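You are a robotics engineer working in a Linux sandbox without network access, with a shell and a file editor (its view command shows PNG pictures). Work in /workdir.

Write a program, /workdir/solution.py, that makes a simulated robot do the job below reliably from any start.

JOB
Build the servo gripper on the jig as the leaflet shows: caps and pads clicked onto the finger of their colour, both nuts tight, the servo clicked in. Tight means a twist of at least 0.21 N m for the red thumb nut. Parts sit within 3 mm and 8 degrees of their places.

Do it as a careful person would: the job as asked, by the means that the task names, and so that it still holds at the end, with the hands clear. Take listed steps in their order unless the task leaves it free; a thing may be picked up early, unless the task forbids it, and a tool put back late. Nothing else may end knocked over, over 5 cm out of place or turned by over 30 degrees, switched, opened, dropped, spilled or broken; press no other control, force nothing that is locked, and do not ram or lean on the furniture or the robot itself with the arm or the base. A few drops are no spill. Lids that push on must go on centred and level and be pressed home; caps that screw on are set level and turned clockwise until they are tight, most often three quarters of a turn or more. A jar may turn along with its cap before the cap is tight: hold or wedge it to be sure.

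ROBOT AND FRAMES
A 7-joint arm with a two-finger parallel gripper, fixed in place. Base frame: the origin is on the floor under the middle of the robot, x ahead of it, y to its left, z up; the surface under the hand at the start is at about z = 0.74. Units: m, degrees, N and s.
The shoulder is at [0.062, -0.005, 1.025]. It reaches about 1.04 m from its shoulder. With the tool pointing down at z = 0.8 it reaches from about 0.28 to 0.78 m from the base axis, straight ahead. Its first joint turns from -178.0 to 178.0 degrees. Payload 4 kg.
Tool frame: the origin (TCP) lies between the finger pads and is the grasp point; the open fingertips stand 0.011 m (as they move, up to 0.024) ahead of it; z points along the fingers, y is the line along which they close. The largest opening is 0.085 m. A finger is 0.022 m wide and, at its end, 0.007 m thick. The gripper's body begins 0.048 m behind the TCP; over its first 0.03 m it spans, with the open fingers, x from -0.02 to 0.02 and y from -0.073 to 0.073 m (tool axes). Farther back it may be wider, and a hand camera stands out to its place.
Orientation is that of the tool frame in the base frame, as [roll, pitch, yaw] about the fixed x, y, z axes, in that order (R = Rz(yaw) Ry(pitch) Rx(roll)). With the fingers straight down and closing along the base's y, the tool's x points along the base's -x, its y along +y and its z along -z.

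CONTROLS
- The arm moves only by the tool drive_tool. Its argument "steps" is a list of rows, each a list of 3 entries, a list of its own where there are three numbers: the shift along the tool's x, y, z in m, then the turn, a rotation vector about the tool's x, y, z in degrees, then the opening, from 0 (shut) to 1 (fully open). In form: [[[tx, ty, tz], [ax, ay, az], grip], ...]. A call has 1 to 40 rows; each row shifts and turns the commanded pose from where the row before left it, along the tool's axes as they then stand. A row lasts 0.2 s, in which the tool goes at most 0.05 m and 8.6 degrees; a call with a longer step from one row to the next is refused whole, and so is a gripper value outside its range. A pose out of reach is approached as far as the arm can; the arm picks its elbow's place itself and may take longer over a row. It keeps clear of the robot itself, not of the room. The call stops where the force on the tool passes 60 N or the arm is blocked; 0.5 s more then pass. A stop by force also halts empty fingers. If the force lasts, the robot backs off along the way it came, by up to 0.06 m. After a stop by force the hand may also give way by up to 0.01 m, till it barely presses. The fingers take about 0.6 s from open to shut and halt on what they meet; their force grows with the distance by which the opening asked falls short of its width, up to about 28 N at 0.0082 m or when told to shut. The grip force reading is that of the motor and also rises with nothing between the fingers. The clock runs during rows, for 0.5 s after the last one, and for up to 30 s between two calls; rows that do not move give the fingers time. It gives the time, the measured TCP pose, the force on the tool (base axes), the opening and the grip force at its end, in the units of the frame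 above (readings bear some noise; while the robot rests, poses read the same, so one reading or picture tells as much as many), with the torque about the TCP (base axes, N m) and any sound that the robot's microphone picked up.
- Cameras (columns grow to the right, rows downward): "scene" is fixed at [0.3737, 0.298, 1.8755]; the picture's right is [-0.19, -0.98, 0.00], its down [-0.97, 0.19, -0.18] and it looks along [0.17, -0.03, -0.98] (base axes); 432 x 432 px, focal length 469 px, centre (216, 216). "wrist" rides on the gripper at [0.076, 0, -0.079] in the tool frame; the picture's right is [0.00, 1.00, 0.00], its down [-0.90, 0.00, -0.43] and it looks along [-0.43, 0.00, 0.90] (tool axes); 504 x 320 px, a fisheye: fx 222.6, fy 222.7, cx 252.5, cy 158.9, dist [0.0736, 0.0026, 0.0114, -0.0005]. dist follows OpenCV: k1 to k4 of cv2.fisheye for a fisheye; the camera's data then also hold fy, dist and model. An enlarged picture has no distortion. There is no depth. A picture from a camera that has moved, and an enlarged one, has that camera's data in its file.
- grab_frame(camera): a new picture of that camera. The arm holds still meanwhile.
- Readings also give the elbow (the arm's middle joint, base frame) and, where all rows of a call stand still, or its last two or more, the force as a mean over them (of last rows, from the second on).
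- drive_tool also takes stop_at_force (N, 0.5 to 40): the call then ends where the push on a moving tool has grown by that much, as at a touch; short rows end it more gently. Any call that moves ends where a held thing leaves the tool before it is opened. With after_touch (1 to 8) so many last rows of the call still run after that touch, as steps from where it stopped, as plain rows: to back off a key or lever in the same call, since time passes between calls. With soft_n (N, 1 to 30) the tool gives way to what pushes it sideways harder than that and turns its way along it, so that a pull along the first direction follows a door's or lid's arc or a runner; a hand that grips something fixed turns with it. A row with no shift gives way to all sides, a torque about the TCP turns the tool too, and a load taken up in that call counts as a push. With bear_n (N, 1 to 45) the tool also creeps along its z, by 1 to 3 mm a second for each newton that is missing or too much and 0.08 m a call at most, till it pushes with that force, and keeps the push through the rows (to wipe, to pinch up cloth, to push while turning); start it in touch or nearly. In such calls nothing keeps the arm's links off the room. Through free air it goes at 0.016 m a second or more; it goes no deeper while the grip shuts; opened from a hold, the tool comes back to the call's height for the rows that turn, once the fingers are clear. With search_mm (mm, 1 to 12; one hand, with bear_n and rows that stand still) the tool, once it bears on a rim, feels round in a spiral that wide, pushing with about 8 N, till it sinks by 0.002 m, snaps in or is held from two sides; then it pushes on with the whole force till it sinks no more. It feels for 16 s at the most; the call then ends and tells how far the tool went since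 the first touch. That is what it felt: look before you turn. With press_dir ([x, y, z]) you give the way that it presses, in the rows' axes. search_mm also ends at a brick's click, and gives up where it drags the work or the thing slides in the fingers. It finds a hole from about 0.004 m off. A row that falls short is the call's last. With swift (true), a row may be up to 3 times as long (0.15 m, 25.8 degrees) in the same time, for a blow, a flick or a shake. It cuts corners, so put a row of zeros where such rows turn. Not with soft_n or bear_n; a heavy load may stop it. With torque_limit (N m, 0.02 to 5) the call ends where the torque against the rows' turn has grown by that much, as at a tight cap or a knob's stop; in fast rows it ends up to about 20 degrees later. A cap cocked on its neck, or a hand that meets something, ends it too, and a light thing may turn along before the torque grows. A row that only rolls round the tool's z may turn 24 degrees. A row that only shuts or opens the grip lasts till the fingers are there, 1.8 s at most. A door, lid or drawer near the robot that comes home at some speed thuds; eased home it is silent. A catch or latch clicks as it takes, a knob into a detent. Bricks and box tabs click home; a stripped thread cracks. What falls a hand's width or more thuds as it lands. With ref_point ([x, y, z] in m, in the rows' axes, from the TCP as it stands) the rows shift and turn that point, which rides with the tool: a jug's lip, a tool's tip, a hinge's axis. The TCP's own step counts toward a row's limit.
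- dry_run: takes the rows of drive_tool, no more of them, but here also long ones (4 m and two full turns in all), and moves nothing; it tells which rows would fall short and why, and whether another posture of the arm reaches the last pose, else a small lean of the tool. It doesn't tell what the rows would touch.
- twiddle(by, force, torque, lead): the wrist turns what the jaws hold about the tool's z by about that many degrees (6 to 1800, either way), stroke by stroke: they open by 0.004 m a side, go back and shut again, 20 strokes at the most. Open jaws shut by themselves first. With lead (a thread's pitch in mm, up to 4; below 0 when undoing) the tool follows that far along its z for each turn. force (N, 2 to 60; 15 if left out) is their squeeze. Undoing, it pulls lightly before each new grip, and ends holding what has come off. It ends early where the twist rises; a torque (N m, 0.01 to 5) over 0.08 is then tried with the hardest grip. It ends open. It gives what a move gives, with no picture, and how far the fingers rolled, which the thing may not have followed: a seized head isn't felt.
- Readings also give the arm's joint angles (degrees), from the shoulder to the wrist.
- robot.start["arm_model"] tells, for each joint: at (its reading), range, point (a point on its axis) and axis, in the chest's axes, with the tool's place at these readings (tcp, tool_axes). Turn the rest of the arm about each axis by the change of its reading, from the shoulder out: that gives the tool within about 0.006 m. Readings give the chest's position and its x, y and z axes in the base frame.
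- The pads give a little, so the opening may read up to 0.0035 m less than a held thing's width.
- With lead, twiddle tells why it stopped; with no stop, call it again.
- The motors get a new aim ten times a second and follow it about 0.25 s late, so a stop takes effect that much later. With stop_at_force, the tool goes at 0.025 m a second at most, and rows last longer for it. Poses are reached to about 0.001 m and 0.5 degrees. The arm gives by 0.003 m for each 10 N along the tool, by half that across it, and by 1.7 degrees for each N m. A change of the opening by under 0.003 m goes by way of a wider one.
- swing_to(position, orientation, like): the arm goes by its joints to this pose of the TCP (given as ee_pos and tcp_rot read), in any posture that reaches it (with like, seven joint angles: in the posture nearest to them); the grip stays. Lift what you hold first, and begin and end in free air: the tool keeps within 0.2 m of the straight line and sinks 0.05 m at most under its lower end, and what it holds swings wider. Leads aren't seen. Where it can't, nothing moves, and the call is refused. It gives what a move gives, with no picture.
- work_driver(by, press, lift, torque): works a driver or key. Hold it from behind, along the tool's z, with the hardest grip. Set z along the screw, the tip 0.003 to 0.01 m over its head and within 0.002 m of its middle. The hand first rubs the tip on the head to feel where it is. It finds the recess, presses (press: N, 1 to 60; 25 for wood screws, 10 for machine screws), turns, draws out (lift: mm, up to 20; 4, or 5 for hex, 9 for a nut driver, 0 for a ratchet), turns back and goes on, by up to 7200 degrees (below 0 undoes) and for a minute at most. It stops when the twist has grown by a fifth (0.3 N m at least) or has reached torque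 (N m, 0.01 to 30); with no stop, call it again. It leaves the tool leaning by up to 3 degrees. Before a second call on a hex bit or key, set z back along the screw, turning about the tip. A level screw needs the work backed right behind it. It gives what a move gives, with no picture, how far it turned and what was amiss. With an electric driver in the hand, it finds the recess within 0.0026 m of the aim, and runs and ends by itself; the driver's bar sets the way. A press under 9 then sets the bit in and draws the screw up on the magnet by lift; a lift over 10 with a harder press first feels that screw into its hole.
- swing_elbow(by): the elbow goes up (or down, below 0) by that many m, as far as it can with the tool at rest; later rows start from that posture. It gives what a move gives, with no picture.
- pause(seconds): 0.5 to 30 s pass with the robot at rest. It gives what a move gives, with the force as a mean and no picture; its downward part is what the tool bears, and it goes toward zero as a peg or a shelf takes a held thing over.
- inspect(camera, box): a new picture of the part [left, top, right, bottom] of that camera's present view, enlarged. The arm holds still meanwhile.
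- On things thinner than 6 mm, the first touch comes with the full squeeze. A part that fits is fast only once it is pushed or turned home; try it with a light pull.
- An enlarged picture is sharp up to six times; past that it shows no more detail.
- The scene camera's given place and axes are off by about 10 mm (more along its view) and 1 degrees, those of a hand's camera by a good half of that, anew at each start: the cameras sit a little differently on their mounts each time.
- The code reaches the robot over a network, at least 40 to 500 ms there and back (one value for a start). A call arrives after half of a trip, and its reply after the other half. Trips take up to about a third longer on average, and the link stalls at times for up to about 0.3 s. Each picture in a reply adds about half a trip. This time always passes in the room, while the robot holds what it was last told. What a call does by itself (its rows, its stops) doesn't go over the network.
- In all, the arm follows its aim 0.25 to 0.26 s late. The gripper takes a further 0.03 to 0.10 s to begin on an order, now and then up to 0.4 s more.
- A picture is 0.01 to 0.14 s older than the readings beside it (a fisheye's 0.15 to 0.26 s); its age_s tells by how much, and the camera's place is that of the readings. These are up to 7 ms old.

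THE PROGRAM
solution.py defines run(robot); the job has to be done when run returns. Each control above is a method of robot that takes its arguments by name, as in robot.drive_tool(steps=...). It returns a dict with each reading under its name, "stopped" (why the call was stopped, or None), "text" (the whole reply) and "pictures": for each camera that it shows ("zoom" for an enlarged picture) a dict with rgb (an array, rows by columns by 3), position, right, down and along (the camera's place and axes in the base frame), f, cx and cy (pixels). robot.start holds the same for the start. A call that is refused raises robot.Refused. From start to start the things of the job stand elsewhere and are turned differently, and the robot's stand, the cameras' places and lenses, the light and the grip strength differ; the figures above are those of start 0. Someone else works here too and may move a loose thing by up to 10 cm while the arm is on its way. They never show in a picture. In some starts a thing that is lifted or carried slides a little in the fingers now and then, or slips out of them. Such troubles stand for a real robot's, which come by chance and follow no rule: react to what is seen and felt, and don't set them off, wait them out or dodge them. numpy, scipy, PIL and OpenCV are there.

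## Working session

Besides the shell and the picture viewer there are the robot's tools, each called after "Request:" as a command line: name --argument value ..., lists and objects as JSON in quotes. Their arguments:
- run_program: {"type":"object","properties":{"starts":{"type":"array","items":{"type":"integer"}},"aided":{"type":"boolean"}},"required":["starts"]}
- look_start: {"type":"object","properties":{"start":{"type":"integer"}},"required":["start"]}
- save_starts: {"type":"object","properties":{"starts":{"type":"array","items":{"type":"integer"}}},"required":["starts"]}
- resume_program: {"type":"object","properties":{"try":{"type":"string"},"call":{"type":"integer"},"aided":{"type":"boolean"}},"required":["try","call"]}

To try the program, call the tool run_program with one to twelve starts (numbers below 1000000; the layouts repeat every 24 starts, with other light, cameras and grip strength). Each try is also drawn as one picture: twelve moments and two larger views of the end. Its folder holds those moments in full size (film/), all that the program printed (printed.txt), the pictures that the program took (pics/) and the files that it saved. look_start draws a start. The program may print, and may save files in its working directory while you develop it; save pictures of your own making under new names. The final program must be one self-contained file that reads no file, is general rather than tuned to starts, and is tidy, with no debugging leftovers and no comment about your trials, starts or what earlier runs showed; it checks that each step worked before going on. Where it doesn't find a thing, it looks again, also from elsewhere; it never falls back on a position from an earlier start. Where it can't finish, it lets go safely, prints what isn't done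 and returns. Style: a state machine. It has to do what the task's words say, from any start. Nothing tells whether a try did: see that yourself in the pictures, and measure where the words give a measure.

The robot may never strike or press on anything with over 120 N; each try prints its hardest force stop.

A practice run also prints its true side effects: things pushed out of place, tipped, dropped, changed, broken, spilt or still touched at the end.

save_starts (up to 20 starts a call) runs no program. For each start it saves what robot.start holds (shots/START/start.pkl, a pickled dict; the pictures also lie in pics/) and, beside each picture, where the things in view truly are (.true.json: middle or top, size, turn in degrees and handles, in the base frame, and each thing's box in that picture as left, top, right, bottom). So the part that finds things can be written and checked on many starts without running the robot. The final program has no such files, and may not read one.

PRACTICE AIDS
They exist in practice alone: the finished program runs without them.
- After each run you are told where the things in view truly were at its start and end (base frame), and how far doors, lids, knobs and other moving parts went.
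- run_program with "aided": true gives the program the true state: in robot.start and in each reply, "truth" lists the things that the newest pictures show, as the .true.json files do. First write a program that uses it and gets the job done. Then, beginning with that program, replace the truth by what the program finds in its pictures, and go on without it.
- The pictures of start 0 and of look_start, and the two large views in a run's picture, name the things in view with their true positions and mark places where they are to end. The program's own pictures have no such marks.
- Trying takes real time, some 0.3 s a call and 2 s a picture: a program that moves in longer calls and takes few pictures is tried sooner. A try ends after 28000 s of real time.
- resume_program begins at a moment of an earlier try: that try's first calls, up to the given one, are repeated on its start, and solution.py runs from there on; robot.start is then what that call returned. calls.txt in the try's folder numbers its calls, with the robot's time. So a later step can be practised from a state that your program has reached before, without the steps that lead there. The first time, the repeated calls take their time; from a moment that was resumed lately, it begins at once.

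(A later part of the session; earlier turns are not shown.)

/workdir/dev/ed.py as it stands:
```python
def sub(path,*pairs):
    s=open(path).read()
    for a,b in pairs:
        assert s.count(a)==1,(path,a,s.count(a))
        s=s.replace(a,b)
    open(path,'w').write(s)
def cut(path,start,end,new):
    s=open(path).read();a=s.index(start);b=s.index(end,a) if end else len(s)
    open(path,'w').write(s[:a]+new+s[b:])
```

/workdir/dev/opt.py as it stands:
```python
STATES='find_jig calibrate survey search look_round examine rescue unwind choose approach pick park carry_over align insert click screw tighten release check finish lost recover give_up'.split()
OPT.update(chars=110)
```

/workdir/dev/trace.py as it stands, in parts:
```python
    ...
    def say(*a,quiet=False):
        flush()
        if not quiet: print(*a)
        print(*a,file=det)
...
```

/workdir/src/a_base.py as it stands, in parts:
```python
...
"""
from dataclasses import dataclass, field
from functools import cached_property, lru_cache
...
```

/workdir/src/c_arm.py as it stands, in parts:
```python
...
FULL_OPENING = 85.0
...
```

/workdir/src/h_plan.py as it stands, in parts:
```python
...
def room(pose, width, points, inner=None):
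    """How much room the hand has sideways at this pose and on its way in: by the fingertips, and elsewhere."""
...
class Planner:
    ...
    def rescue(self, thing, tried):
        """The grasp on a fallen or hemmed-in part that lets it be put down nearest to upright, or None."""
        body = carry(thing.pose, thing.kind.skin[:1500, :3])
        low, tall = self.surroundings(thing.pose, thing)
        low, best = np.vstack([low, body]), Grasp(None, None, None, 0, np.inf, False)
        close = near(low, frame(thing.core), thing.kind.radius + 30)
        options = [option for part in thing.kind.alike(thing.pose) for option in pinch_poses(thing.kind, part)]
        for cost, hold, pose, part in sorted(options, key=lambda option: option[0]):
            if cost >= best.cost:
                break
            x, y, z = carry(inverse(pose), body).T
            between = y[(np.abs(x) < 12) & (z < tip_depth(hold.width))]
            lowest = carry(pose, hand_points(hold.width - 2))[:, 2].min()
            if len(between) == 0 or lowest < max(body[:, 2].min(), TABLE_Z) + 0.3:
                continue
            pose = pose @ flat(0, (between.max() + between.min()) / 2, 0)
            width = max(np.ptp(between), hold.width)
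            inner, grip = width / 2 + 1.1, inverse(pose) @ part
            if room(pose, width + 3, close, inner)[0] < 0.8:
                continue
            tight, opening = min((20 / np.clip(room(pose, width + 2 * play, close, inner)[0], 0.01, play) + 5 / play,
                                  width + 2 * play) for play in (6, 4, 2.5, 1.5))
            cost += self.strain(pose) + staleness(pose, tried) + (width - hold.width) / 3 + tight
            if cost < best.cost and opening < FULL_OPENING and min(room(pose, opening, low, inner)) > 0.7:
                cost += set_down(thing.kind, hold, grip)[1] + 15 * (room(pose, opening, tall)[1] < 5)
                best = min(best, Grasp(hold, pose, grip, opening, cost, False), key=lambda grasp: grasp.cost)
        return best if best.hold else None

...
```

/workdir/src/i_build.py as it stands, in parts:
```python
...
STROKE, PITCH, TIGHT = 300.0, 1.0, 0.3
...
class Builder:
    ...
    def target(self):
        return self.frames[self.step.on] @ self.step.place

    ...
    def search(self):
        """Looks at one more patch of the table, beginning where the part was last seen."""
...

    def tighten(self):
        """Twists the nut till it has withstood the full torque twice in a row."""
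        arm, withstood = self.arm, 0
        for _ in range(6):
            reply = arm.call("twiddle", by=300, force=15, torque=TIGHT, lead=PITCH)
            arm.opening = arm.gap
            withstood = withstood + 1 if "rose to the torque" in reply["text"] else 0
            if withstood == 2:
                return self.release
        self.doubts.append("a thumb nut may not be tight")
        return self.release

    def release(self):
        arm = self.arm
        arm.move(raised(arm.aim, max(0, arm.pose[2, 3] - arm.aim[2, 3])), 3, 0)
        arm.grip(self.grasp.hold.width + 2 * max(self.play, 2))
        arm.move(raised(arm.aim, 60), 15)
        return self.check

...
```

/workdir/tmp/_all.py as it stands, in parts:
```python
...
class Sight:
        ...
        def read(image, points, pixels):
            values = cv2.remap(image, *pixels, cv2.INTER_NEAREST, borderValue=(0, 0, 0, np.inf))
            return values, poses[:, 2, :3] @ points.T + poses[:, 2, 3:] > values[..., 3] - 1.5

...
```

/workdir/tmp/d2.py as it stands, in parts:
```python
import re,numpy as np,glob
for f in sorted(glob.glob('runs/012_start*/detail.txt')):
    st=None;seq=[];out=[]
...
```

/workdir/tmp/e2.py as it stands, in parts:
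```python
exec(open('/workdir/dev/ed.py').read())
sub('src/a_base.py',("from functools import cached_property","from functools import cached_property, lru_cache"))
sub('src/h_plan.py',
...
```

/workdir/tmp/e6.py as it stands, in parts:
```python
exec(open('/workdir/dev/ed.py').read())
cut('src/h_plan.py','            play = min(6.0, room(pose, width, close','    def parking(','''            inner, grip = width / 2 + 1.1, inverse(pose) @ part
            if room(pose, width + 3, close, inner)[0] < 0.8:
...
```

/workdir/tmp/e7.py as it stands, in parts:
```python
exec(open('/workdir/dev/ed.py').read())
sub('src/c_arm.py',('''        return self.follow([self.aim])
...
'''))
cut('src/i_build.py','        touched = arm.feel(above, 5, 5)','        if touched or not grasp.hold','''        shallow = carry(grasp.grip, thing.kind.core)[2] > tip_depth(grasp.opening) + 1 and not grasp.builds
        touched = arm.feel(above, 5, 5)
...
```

View /workdir/runs/021_start50/film.png

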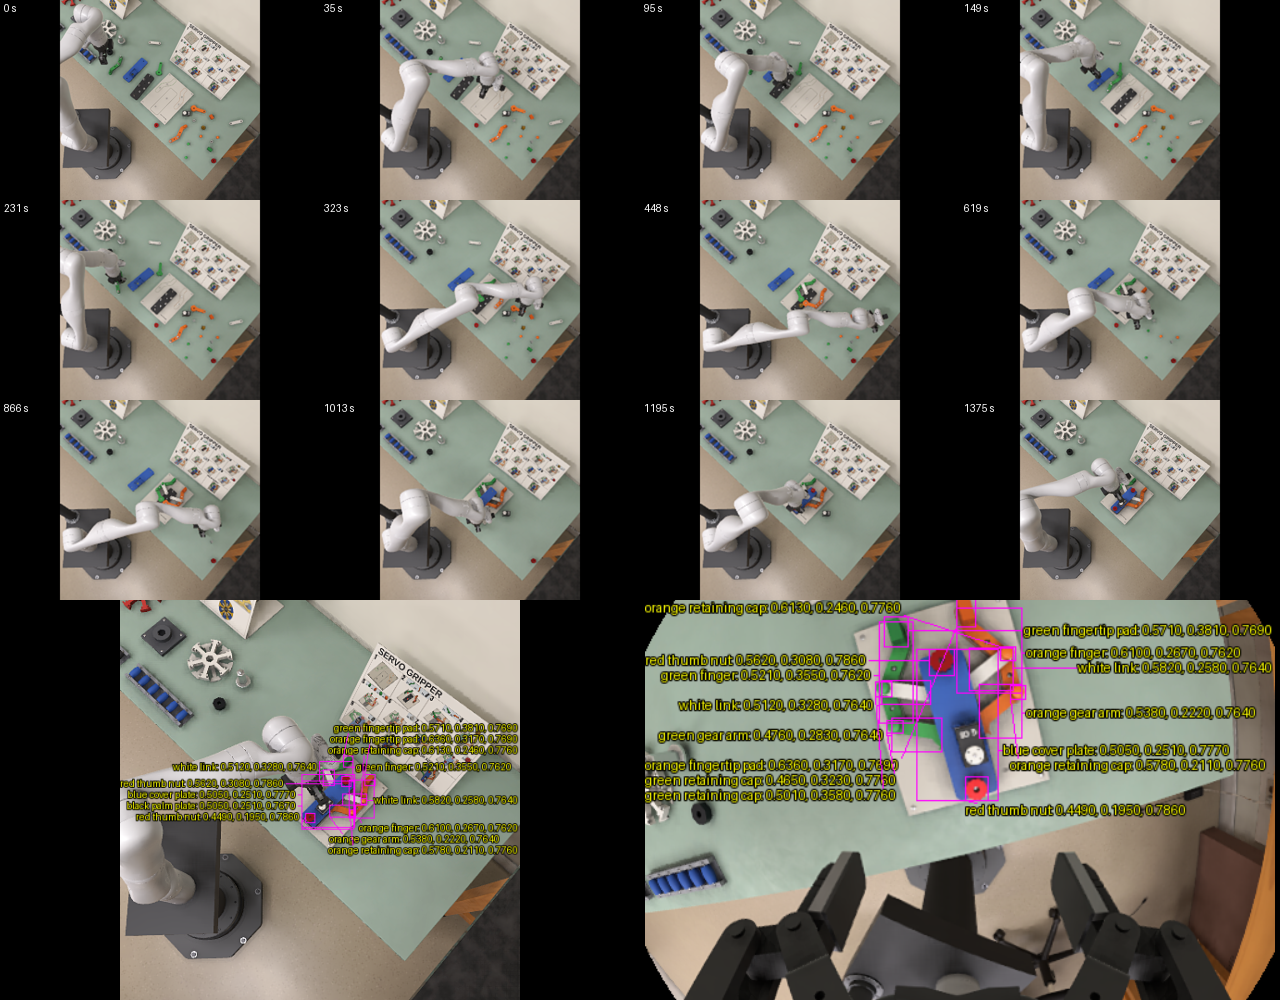

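```bash
cd /workdir; ls runs/021_start50 runs/021_start50/film; ls runs/021_start50/pics | wc -l; head -30 runs/021_start50/calls.txt; grep -n twiddle runs/021_start*/calls.txt | cut -c1-200 | head -50; df -h /workdir | tail -1
```

```text
runs/021_start50:
calls.txt
film
film.png
pics
printed.txt
solution.py

runs/021_start50/film:
00_0s.png
01_35s.png
02_95s.png
03_149s.png
04_231s.png
05_323s.png
06_448s.png
07_619s.png
08_866s.png
09_1013s.png
10_1195s.png
11_1375s.png
202
1 6.3 s swing_to
2 6.3 s inspect
3 8.3 s inspect
4 11.7 s drive_tool
5 12.7 s pause
6 12.8 s inspect
7 16.9 s drive_tool
8 18.0 s pause
9 18.0 s inspect
10 22.0 s drive_tool
11 23.1 s pause
12 23.3 s inspect
13 27.4 s drive_tool
14 28.4 s pause
15 28.5 s inspect
16 31.3 s drive_tool
17 32.3 s pause
18 32.4 s inspect
19 34.6 s drive_tool
20 37.3 s drive_tool
21 38.4 s pause
22 38.5 s inspect
23 40.7 s drive_tool
24 41.8 s pause
25 41.9 s inspect
26 43.5 s drive_tool
27 44.5 s pause
28 44.6 s inspect
29 47.0 s drive_tool
30 48.2 s pause
runs/021_start48/calls.txt:515:515 1004.7 s twiddle
runs/021_start48/calls.txt:516:516 1016.5 s twiddle
runs/021_start48/calls.txt:571:571 1155.6 s twiddle
runs/021_start48/calls.txt:572:572 1166.8 s twiddle
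runs/021_start49/calls.txt:556:556 981.7 s twiddle
runs/021_start49/calls.txt:557:557 993.2 s twiddle
runs/021_start49/calls.txt:609:609 1122.3 s twiddle
runs/021_start49/calls.txt:610:610 1133.6 s twiddle
runs/021_start50/calls.txt:626:626 1134.4 s twiddle
runs/021_start50/calls.txt:627:627 1145.6 s twiddle
runs/021_start50/calls.txt:695:695 1297.8 s twiddle
runs/021_start50/calls.txt:696:696 1334.7 s twiddle
runs/021_start51/calls.txt:540:540 955.8 s twiddle
runs/021_start51/calls.txt:541:541 969.4 s twiddle
runs/021_start51/calls.txt:593:593 1095.9 s twiddle
runs/021_start51/calls.txt:594:594 1107.6 s twiddle
runs/021_start52/calls.txt:517:517 909.9 s twiddle
runs/021_start52/calls.txt:518:518 921.5 s twiddle
runs/021_start52/calls.txt:571:571 1052.3 s twiddle
runs/021_start52/calls.txt:572:572 1064.3 s twiddle
runs/021_start53/calls.txt:507:507 1014.4 s twiddle
runs/021_start53/calls.txt:508:508 1025.9 s twiddle
runs/021_start53/calls.txt:562:562 1162.6 s twiddle
runs/021_start53/calls.txt:563:563 1174.5 s twiddle
runs/021_start54/calls.txt:563:563 1161.3 s twiddle
runs/021_start54/calls.txt:564:564 1173.0 s twiddle
runs/021_start54/calls.txt:632:632 1354.0 s twiddle
runs/021_start54/calls.txt:633:633 1365.5 s twiddle
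runs/021_start55/calls.txt:492:492 905.5 s twiddle
runs/021_start55/calls.txt:493:493 944.2 s twiddle
runs/021_start55/calls.txt:494:494 975.8 s twiddle
runs/021_start55/calls.txt:495:495 991.9 s twiddle
runs/021_start55/calls.txt:549:549 1151.0 s twiddle
runs/021_start55/calls.txt:550:550 1167.6 s twiddle
/dev/vda        252G  9.2G   73G  12% /
```

```bash
cd /workdir && grep -h "twiddle" runs/01[0-8]_*/detail.txt | sed 's/aim\[[^]]*\]//' | cut -c1-330 | awk 'NR%3==0' | head -40; echo; grep -h "twiddle" runs/01[0-8]_*/detail.txt | grep -v "rose to the torque" | sed 's/aim\[[^]]*\]//' | cut -c1-400
```

```text
   #538 996s twiddle F[0.6 0.2 0.2] Tz 0.00 g41.1 rel[-1.4 1.1 0.4 0.0 -0.2 -13.6]  q7 1 fingers rolled: 11.0 / strokes: 2 / stopped: the twist at the wrist rose to the torque asked for
   #567 977s twiddle F[0.8 0.7 0.3] Tz 0.00 g41.4 rel[-2.1 0.6 1.4 0.2 -0.3 -36.4]  q7 5 fingers rolled: 2.0 / strokes: 2 / stopped: the twist at the wrist rose to the torque asked for
   #591 1094s twiddle F[0.5 -0.1 0.3] Tz 0.00 g41.8 rel[-1.2 -0.9 -0.0 0.2 0.5 -47.6]  q7 38 fingers rolled: 27.0 / strokes: 2 / stopped: the twist at the wrist rose to the torque asked for
   #514 882s twiddle F[-0.1 -0.2 0.5] Tz 0.02 g41.8 rel[0.3 0.5 0.7 0.1 0.2 14.3]  q7 -24 fingers rolled: 39.0 / strokes: 2 / stopped: the twist at the wrist rose to the torque asked for
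   #1629 3566s twiddle F[-0.7 0.4 -0.4] Tz -0.05 g41.0 rel[-0.5 -0.4 1.3 -0.1 -0.3 -76.3]  q7 74 stops so far: 2 / fingers rolled: 1.0 / strokes: 2 / stopped: the twist at the wrist rose to the torque asked 
   #1777 4026s twiddle F[-1.0 0.8 -0.4] Tz 0.02 g41.4 rel[0.3 -0.0 -0.6 -0.1 0.5 22.9]  q7 -18 fingers rolled: 2.0 / strokes: 2 / stopped: the twist at the wrist rose to the torque asked for
   #1900 3946s twiddle F[0.5 0.6 -0.6] Tz -0.02 g41.0 rel[-0.6 1.8 0.1 0.3 0.0 9.8]  q7 -16 fingers rolled: 2.0 / strokes: 2 / stopped: the twist at the wrist rose to the torque asked for
   #1567 3265s twiddle F[0.2 1.0 0.8] Tz -0.01 g41.6 rel[0.0 -0.4 2.7 0.1 -0.1 -59.5]  q7 74 fingers rolled: 11.0 / strokes: 2 / stopped: the twist at the wrist rose to the torque asked for
   #897 1842s twiddle F[-0.6 0.7 0.6] Tz 0.03 g41.3 rel[0.4 0.1 -0.4 0.1 -0.6 -78.0]  q7 66 fingers rolled: 17.0 / strokes: 2 / stopped: the twist at the wrist rose to the torque asked for
   #974 2221s twiddle F[0.3 -0.4 0.9] Tz 0.00 g41.3 rel[0.3 1.0 -1.0 0.6 0.1 13.5]  q7 -24 fingers rolled: 2.0 / strokes: 2 / stopped: the twist at the wrist rose to the torque asked for
   #885 2251s twiddle F[-0.2 -0.2 0.3] Tz 0.00 g41.3 rel[-0.1 0.4 0.5 0.1 -0.3 -36.6]  q7 48 fingers rolled: 2.0 / strokes: 2 / stopped: the twist at the wrist rose to the torque asked for
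   #863 2029s twiddle F[-0.2 -0.5 -0.2] Tz 0.01 g41.1 rel[-0.8 0.9 0.7 0.0 -0.3 -20.5]  q7 34 fingers rolled: 11.0 / strokes: 2 / stopped: the twist at the wrist rose to the torque asked for
   #944 1880s twiddle F[0.0 0.5 -0.3] Tz -0.02 g41.3 rel[-1.2 -0.6 1.2 -0.0 -0.4 13.0]  q7 -18 fingers rolled: 11.0 / strokes: 2 / stopped: the twist at the wrist rose to the torque asked for
   #863 1972s twiddle F[-0.7 -0.2 0.5] Tz -0.02 g41.2 rel[1.1 0.3 -0.2 -0.1 -0.2 8.9]  q7 -25 fingers rolled: 2.0 / strokes: 2 / stopped: the twist at the wrist rose to the torque asked for
   #799 1503s twiddle F[0.0 -0.2 -0.1] Tz 0.00 g41.2 rel[-0.4 0.3 0.3 -0.1 -0.1 9.9]  q7 -14 fingers rolled: 2.0 / strokes: 2 / stopped: the twist at the wrist rose to the torque asked for
   #928 1753s twiddle F[-0.1 0.5 -0.6] Tz 0.02 g40.9 rel[-0.9 -1.1 0.0 -0.1 0.2 23.9]  q7 -21 fingers rolled: 2.0 / strokes: 2 / stopped: the twist at the wrist rose to the torque asked for
   #1209 2758s twiddle F[-0.6 -0.3 -0.1] Tz 0.00 g41.1 rel[0.8 0.7 -0.5 -0.0 -0.0 23.3]  q7 -30 fingers rolled: 17.0 / strokes: 2 / stopped: the twist at the wrist rose to the torque asked for
```

```bash
cd /workdir && sed -n 455,500p runs/021_start55/calls.txt | tr '\n' ';'; echo; echo; sed -n 660,700p runs/021_start50/calls.txt | tr '\n' ';'; echo; sed -n 480,520p runs/021_start48/calls.txt | tr '\n' ';'
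```

```text
455 777.8 s drive_tool;456 779.0 s pause;457 779.1 s inspect;458 781.0 s drive_tool;459 782.0 s drive_tool;460 783.6 s drive_tool;461 786.4 s drive_tool;462 787.8 s drive_tool;463 792.9 s drive_tool;464 793.9 s drive_tool;465 798.4 s drive_tool;466 799.4 s drive_tool;467 804.4 s drive_tool;468 805.5 s drive_tool;469 810.2 s drive_tool;470 812.1 s drive_tool;471 817.3 s drive_tool;472 818.3 s drive_tool;473 823.2 s drive_tool;474 825.1 s drive_tool;475 830.1 s drive_tool;476 831.2 s drive_tool;477 836.1 s drive_tool;478 838.0 s drive_tool;479 843.0 s drive_tool;480 844.2 s drive_tool;481 848.9 s drive_tool;482 850.8 s drive_tool;483 856.6 s drive_tool;484 858.4 s drive_tool;485 863.3 s drive_tool;486 865.1 s drive_tool;487 870.2 s drive_tool;488 871.2 s drive_tool;489 876.1 s drive_tool;490 877.1 s drive_tool;491 878.9 s drive_tool;492 905.5 s twiddle;493 944.2 s twiddle;494 975.8 s twiddle;495 991.9 s twiddle;496 992.7 s drive_tool;497 994.1 s drive_tool;498 995.9 s drive_tool;499 997.1 s drive_tool;500 997.3 s inspect;

660 1196.2 s drive_tool;661 1196.9 s drive_tool;662 1197.7 s drive_tool;663 1199.3 s drive_tool;664 1201.8 s drive_tool;665 1203.2 s drive_tool;666 1207.8 s drive_tool;667 1208.8 s drive_tool;668 1212.8 s drive_tool;669 1213.7 s drive_tool;670 1218.4 s drive_tool;671 1219.5 s drive_tool;672 1223.9 s drive_tool;673 1224.9 s drive_tool;674 1229.4 s drive_tool;675 1230.5 s drive_tool;676 1235.0 s drive_tool;677 1236.0 s drive_tool;678 1240.6 s drive_tool;679 1241.8 s drive_tool;680 1246.2 s drive_tool;681 1247.2 s drive_tool;682 1251.7 s drive_tool;683 1252.9 s drive_tool;684 1257.4 s drive_tool;685 1258.3 s drive_tool;686 1262.9 s drive_tool;687 1264.1 s drive_tool;688 1268.6 s drive_tool;689 1269.6 s drive_tool;690 1274.1 s drive_tool;691 1275.3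 s drive_tool;692 1279.4 s drive_tool;693 1280.4 s drive_tool;694 1281.6 s drive_tool;695 1297.8 s twiddle;696 1334.7 s twiddle;697 1335.5 s drive_tool;698 1336.8 s drive_tool;699 1338.5 s drive_tool;700 1339.7 s drive_tool;
480 886.0 s inspect;481 888.3 s drive_tool;482 889.2 s drive_tool;483 891.0 s drive_tool;484 894.2 s drive_tool;485 895.8 s drive_tool;486 901.2 s drive_tool;487 902.3 s drive_tool;488 907.2 s drive_tool;489 908.8 s drive_tool;490 914.2 s drive_tool;491 915.4 s drive_tool;492 920.5 s drive_tool;493 922.5 s drive_tool;494 927.7 s drive_tool;495 928.9 s drive_tool;496 934.1 s drive_tool;497 936.1 s drive_tool;498 941.5 s drive_tool;499 942.7 s drive_tool;500 947.9 s drive_tool;501 949.4 s drive_tool;502 954.7 s drive_tool;503 955.8 s drive_tool;504 961.1 s drive_tool;505 963.0 s drive_tool;506 968.3 s drive_tool;507 969.4 s drive_tool;508 974.5 s drive_tool;509 976.5 s drive_tool;510 981.8 s drive_tool;511 983.7 s drive_tool;512 988.8 s drive_tool;513 990.7 s drive_tool;514 992.6 s drive_tool;515 1004.7 s twiddle;516 1016.5 s twiddle;517 1017.5 s drive_tool;518 1019.0 s drive_tool;519 1020.9 s drive_tool;520 1022.3 s drive_tool;
```

```bash
cd /workdir && f=$(ls shots/*/pics/*wrist*.true.json | head -1); head -c 900 $f; echo; cat dev/pocket.py | head -30; for d in runs/01[0-8]_*; do grep -h "twiddle" $d/detail.txt 2>/dev/null | sed 's/.*fingers rolled: \([0-9.-]*\) .*strokes: \([0-9]*\).*/\1(\2)/' | tr '\n' ' '; echo -n "| "; done
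```

```text
{"time_s": 0.0, "things": [{"name": "black palm plate", "centre": [0.524, 0.331, 0.759], "size": [0.056, 0.186, 0.038], "yaw": -77.0, "tilt": 0, "foot_top_z": [0.74, 0.778], "box": [422, 51, 473, 157]}, {"name": "orange finger", "centre": [0.503, -0.003, 0.754], "size": [0.054, 0.144, 0.028], "yaw": -93.0, "tilt": 0, "foot_top_z": [0.74, 0.768], "box": [258, 34, 292, 131]}, {"name": "orange gear arm", "centre": [0.719, 0.017, 0.745], "size": [0.09, 0.058, 0.01], "yaw": 7.0, "tilt": 0, "foot_top_z": [0.74, 0.75], "box": [264, 182, 297, 221]}, {"name": "white link", "centre": [0.65, -0.093, 0.745], "size": [0.083, 0.018, 0.01], "yaw": -99.0, "tilt": 0, "foot_top_z": [0.74, 0.75], "box": [197, 162, 244, 179]}, {"name": "green finger", "centre": [0.612, 0.562, 0.754], "size": [0.054, 0.144, 0.028], "yaw": -94.0, "tilt": 0, "foot_top_z": [0.74, 0.768], "box": [480, 123, 522, 182]}, {"name": "
rng=np.random.default_rng(int(abs(robot.start['ee_pos'][0]*1e5))+1);normal=B.carry_over;seen={}
def carry_over():
    kind=B.step.kind;n=seen[len(B.todo)]=seen.get(len(B.todo),0)+1
    if n>2 or kind not in (LINK,SPACER): return normal()
    cost,B.place,play=B.planner.seat(kind,B.grasp.hold,B.grip,B.target)
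    if kind is LINK:
        x,y,tilt=rng.uniform(115,120),rng.uniform(20,100),0
        tool=min((B.frames['jig']@flat(x,y,2,a)@inverse(B.grip) for a in (90,270)),key=B.planner.strain)
        B.travel(raised(tool,20),(kind,B.grip));B.arm.move(tool,5)
    else:
        x,y=((49,36),(45,82))[rng.integers(2)]+rng.normal(size=2)*2;tilt=rng.choice([0,0,40])
        tool=frame((0,0,0),pointing_down(B.model.azimuth(B.target[:3,3])+rng.uniform(-30,30),tilt))
        tool=flat(*(carry(B.frames['jig'],(x,y,46))-carry(tool@B.grip,kind.core)))@tool
        B.travel(tool,(kind,B.grip))
    B.arm.grip(B.arm.gap+8);B.attempts=B.troubles=0
    say(f'    FORCED DROP at {x:.0f} {y:.0f} tilt {tilt}')
    raise Dropped('forced')
quit=B.give_up
def give_up():
    if B.arm.loaded: return quit()
    B.todo.pop(0);B.begin_step();return B.choose
B.carry_over,B.give_up=carry_over,give_up
B.run.__func__.__globals__.update(MOST_ATTEMPTS=7,MOST_TROUBLES=3,SEARCH_SPOTS=[(0,50),(170,50)])
| | | | 11.0(2) 11.0(2) | 11.0(2) 12.0(2) | 11.0(2) | 2.0(2) 11.0(2) | 2.0(2) 27.0(2) | 11.0(2) 11.0(2) | 39.0(2) 2.0(2) | 41.0(2) 1.0(2) | 27.0(2) | | 11.0(2) 2.0(2) | | 2.0(2) 47.0(2) | 2.0(2) 2.0(2) | 11.0(2) 11.0(2) | 11.0(2) 2.0(2) 17.0(2) 21.0(2) | 11.0(2) 2.0(2) 11.0(2) 0.0(2) | 2.0(2) 21.0(2) | 11.0(2) 11.0(2) | 1.0(2) 2.0(2) 11.0(2) 22.0(2) | 1.0(2) 2.0(2) 11.0(2) 1.0(2) | 2.0(2) 2.0(2) 2.0(2) 2.0(2) | 27.0(2) 21.0(2) 17.0(2) 2.0(2) | | | | | | | | | | 
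```

```bash
cd /workdir && python3 - <<'E'
exec(open('dev/ed.py').read())
cut('src/i_build.py','    def tighten(self):','    def release(self):','''    def tighten(self):
        """Twists the nut till it has withstood the full torque, and does so again without turning on."""
        arm, withstood = self.arm, False
        for _ in range(9):
            text = arm.call("twiddle", by=300, force=15, torque=TIGHT, lead=PITCH)["text"]
            arm.opening = arm.gap
            rolled = re.search(r"fingers rolled: (-?[\\d.]+)", text)
            before, withstood = withstood, "rose to the torque" in text
            if before and withstood and rolled and float(rolled[1]) < 30:
                return self.release
        self.doubts.append("a thumb nut may not be tight")
        return self.release

''')
sub('src/a_base.py',("from dataclasses import","import re\nfrom dataclasses import"))
sub('src/h_plan.py',("            if room(pose, width + 3, close, inner)[0] < 0.8:","            if width + 3 > FULL_OPENING or room(pose, width + 3, close, inner)[0] < 0.8:"))
E
sed -n '/def tighten/,/def check/p' src/i_build.py
cat > dev/nut.py <<'E'
call0=B.arm.call
def truth():
    t=robot.grab_frame(camera='wrist').get('truth') or []
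    t=t['things'] if isinstance(t,dict) else t
    n=[x for x in t if 'nut' in x['name'] and np.linalg.norm(1000*np.array(x['centre'][:2])-B.target[:2,3])<10]
    return (n[0]['yaw'],n[0]['foot_top_z']) if n else None
def call(control,**k):
    if control!='twiddle': return call0(control,**k)
    a=truth();o=call0(control,**k);b=truth()
    say('    TW',a,'->',b,{x:o[x] for x in o if x in('fingers rolled','strokes')},(o['stopped'] or '')[:60]);return o
B.arm.call=call
tight0=B.tighten
def tighten():
    o=tight0();say('    extra');B.arm.call('twiddle',by=300,force=40,torque=0.25,lead=1);B.arm.opening=B.arm.gap;return o
B.tighten=tighten
E
sed -i "s#^OPT.update.*#OPT.update(chars=130,only=[0,14,15,16,17,18],hook='/workdir/dev/nut.py')#" dev/opt.py; ./build.sh dev/trace.py
```

```text
    def tighten(self):
        """Twists the nut till it has withstood the full torque, and does so again without turning on."""
        arm, withstood = self.arm, False
        for _ in range(9):
            text = arm.call("twiddle", by=300, force=15, torque=TIGHT, lead=PITCH)["text"]
            arm.opening = arm.gap
            rolled = re.search(r"fingers rolled: (-?[\d.]+)", text)
            before, withstood = withstood, "rose to the torque" in text
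            if before and withstood and rolled and float(rolled[1]) < 30:
                return self.release
        self.doubts.append("a thumb nut may not be tight")
        return self.release

    def release(self):
        arm = self.arm
        arm.move(raised(arm.aim, max(0, arm.pose[2, 3] - arm.aim[2, 3])), 3, 0)
        arm.grip(self.grasp.hold.width + 2 * max(self.play, 2))
        arm.move(raised(arm.aim, 60), 15)
        return self.check

    def check(self):
```

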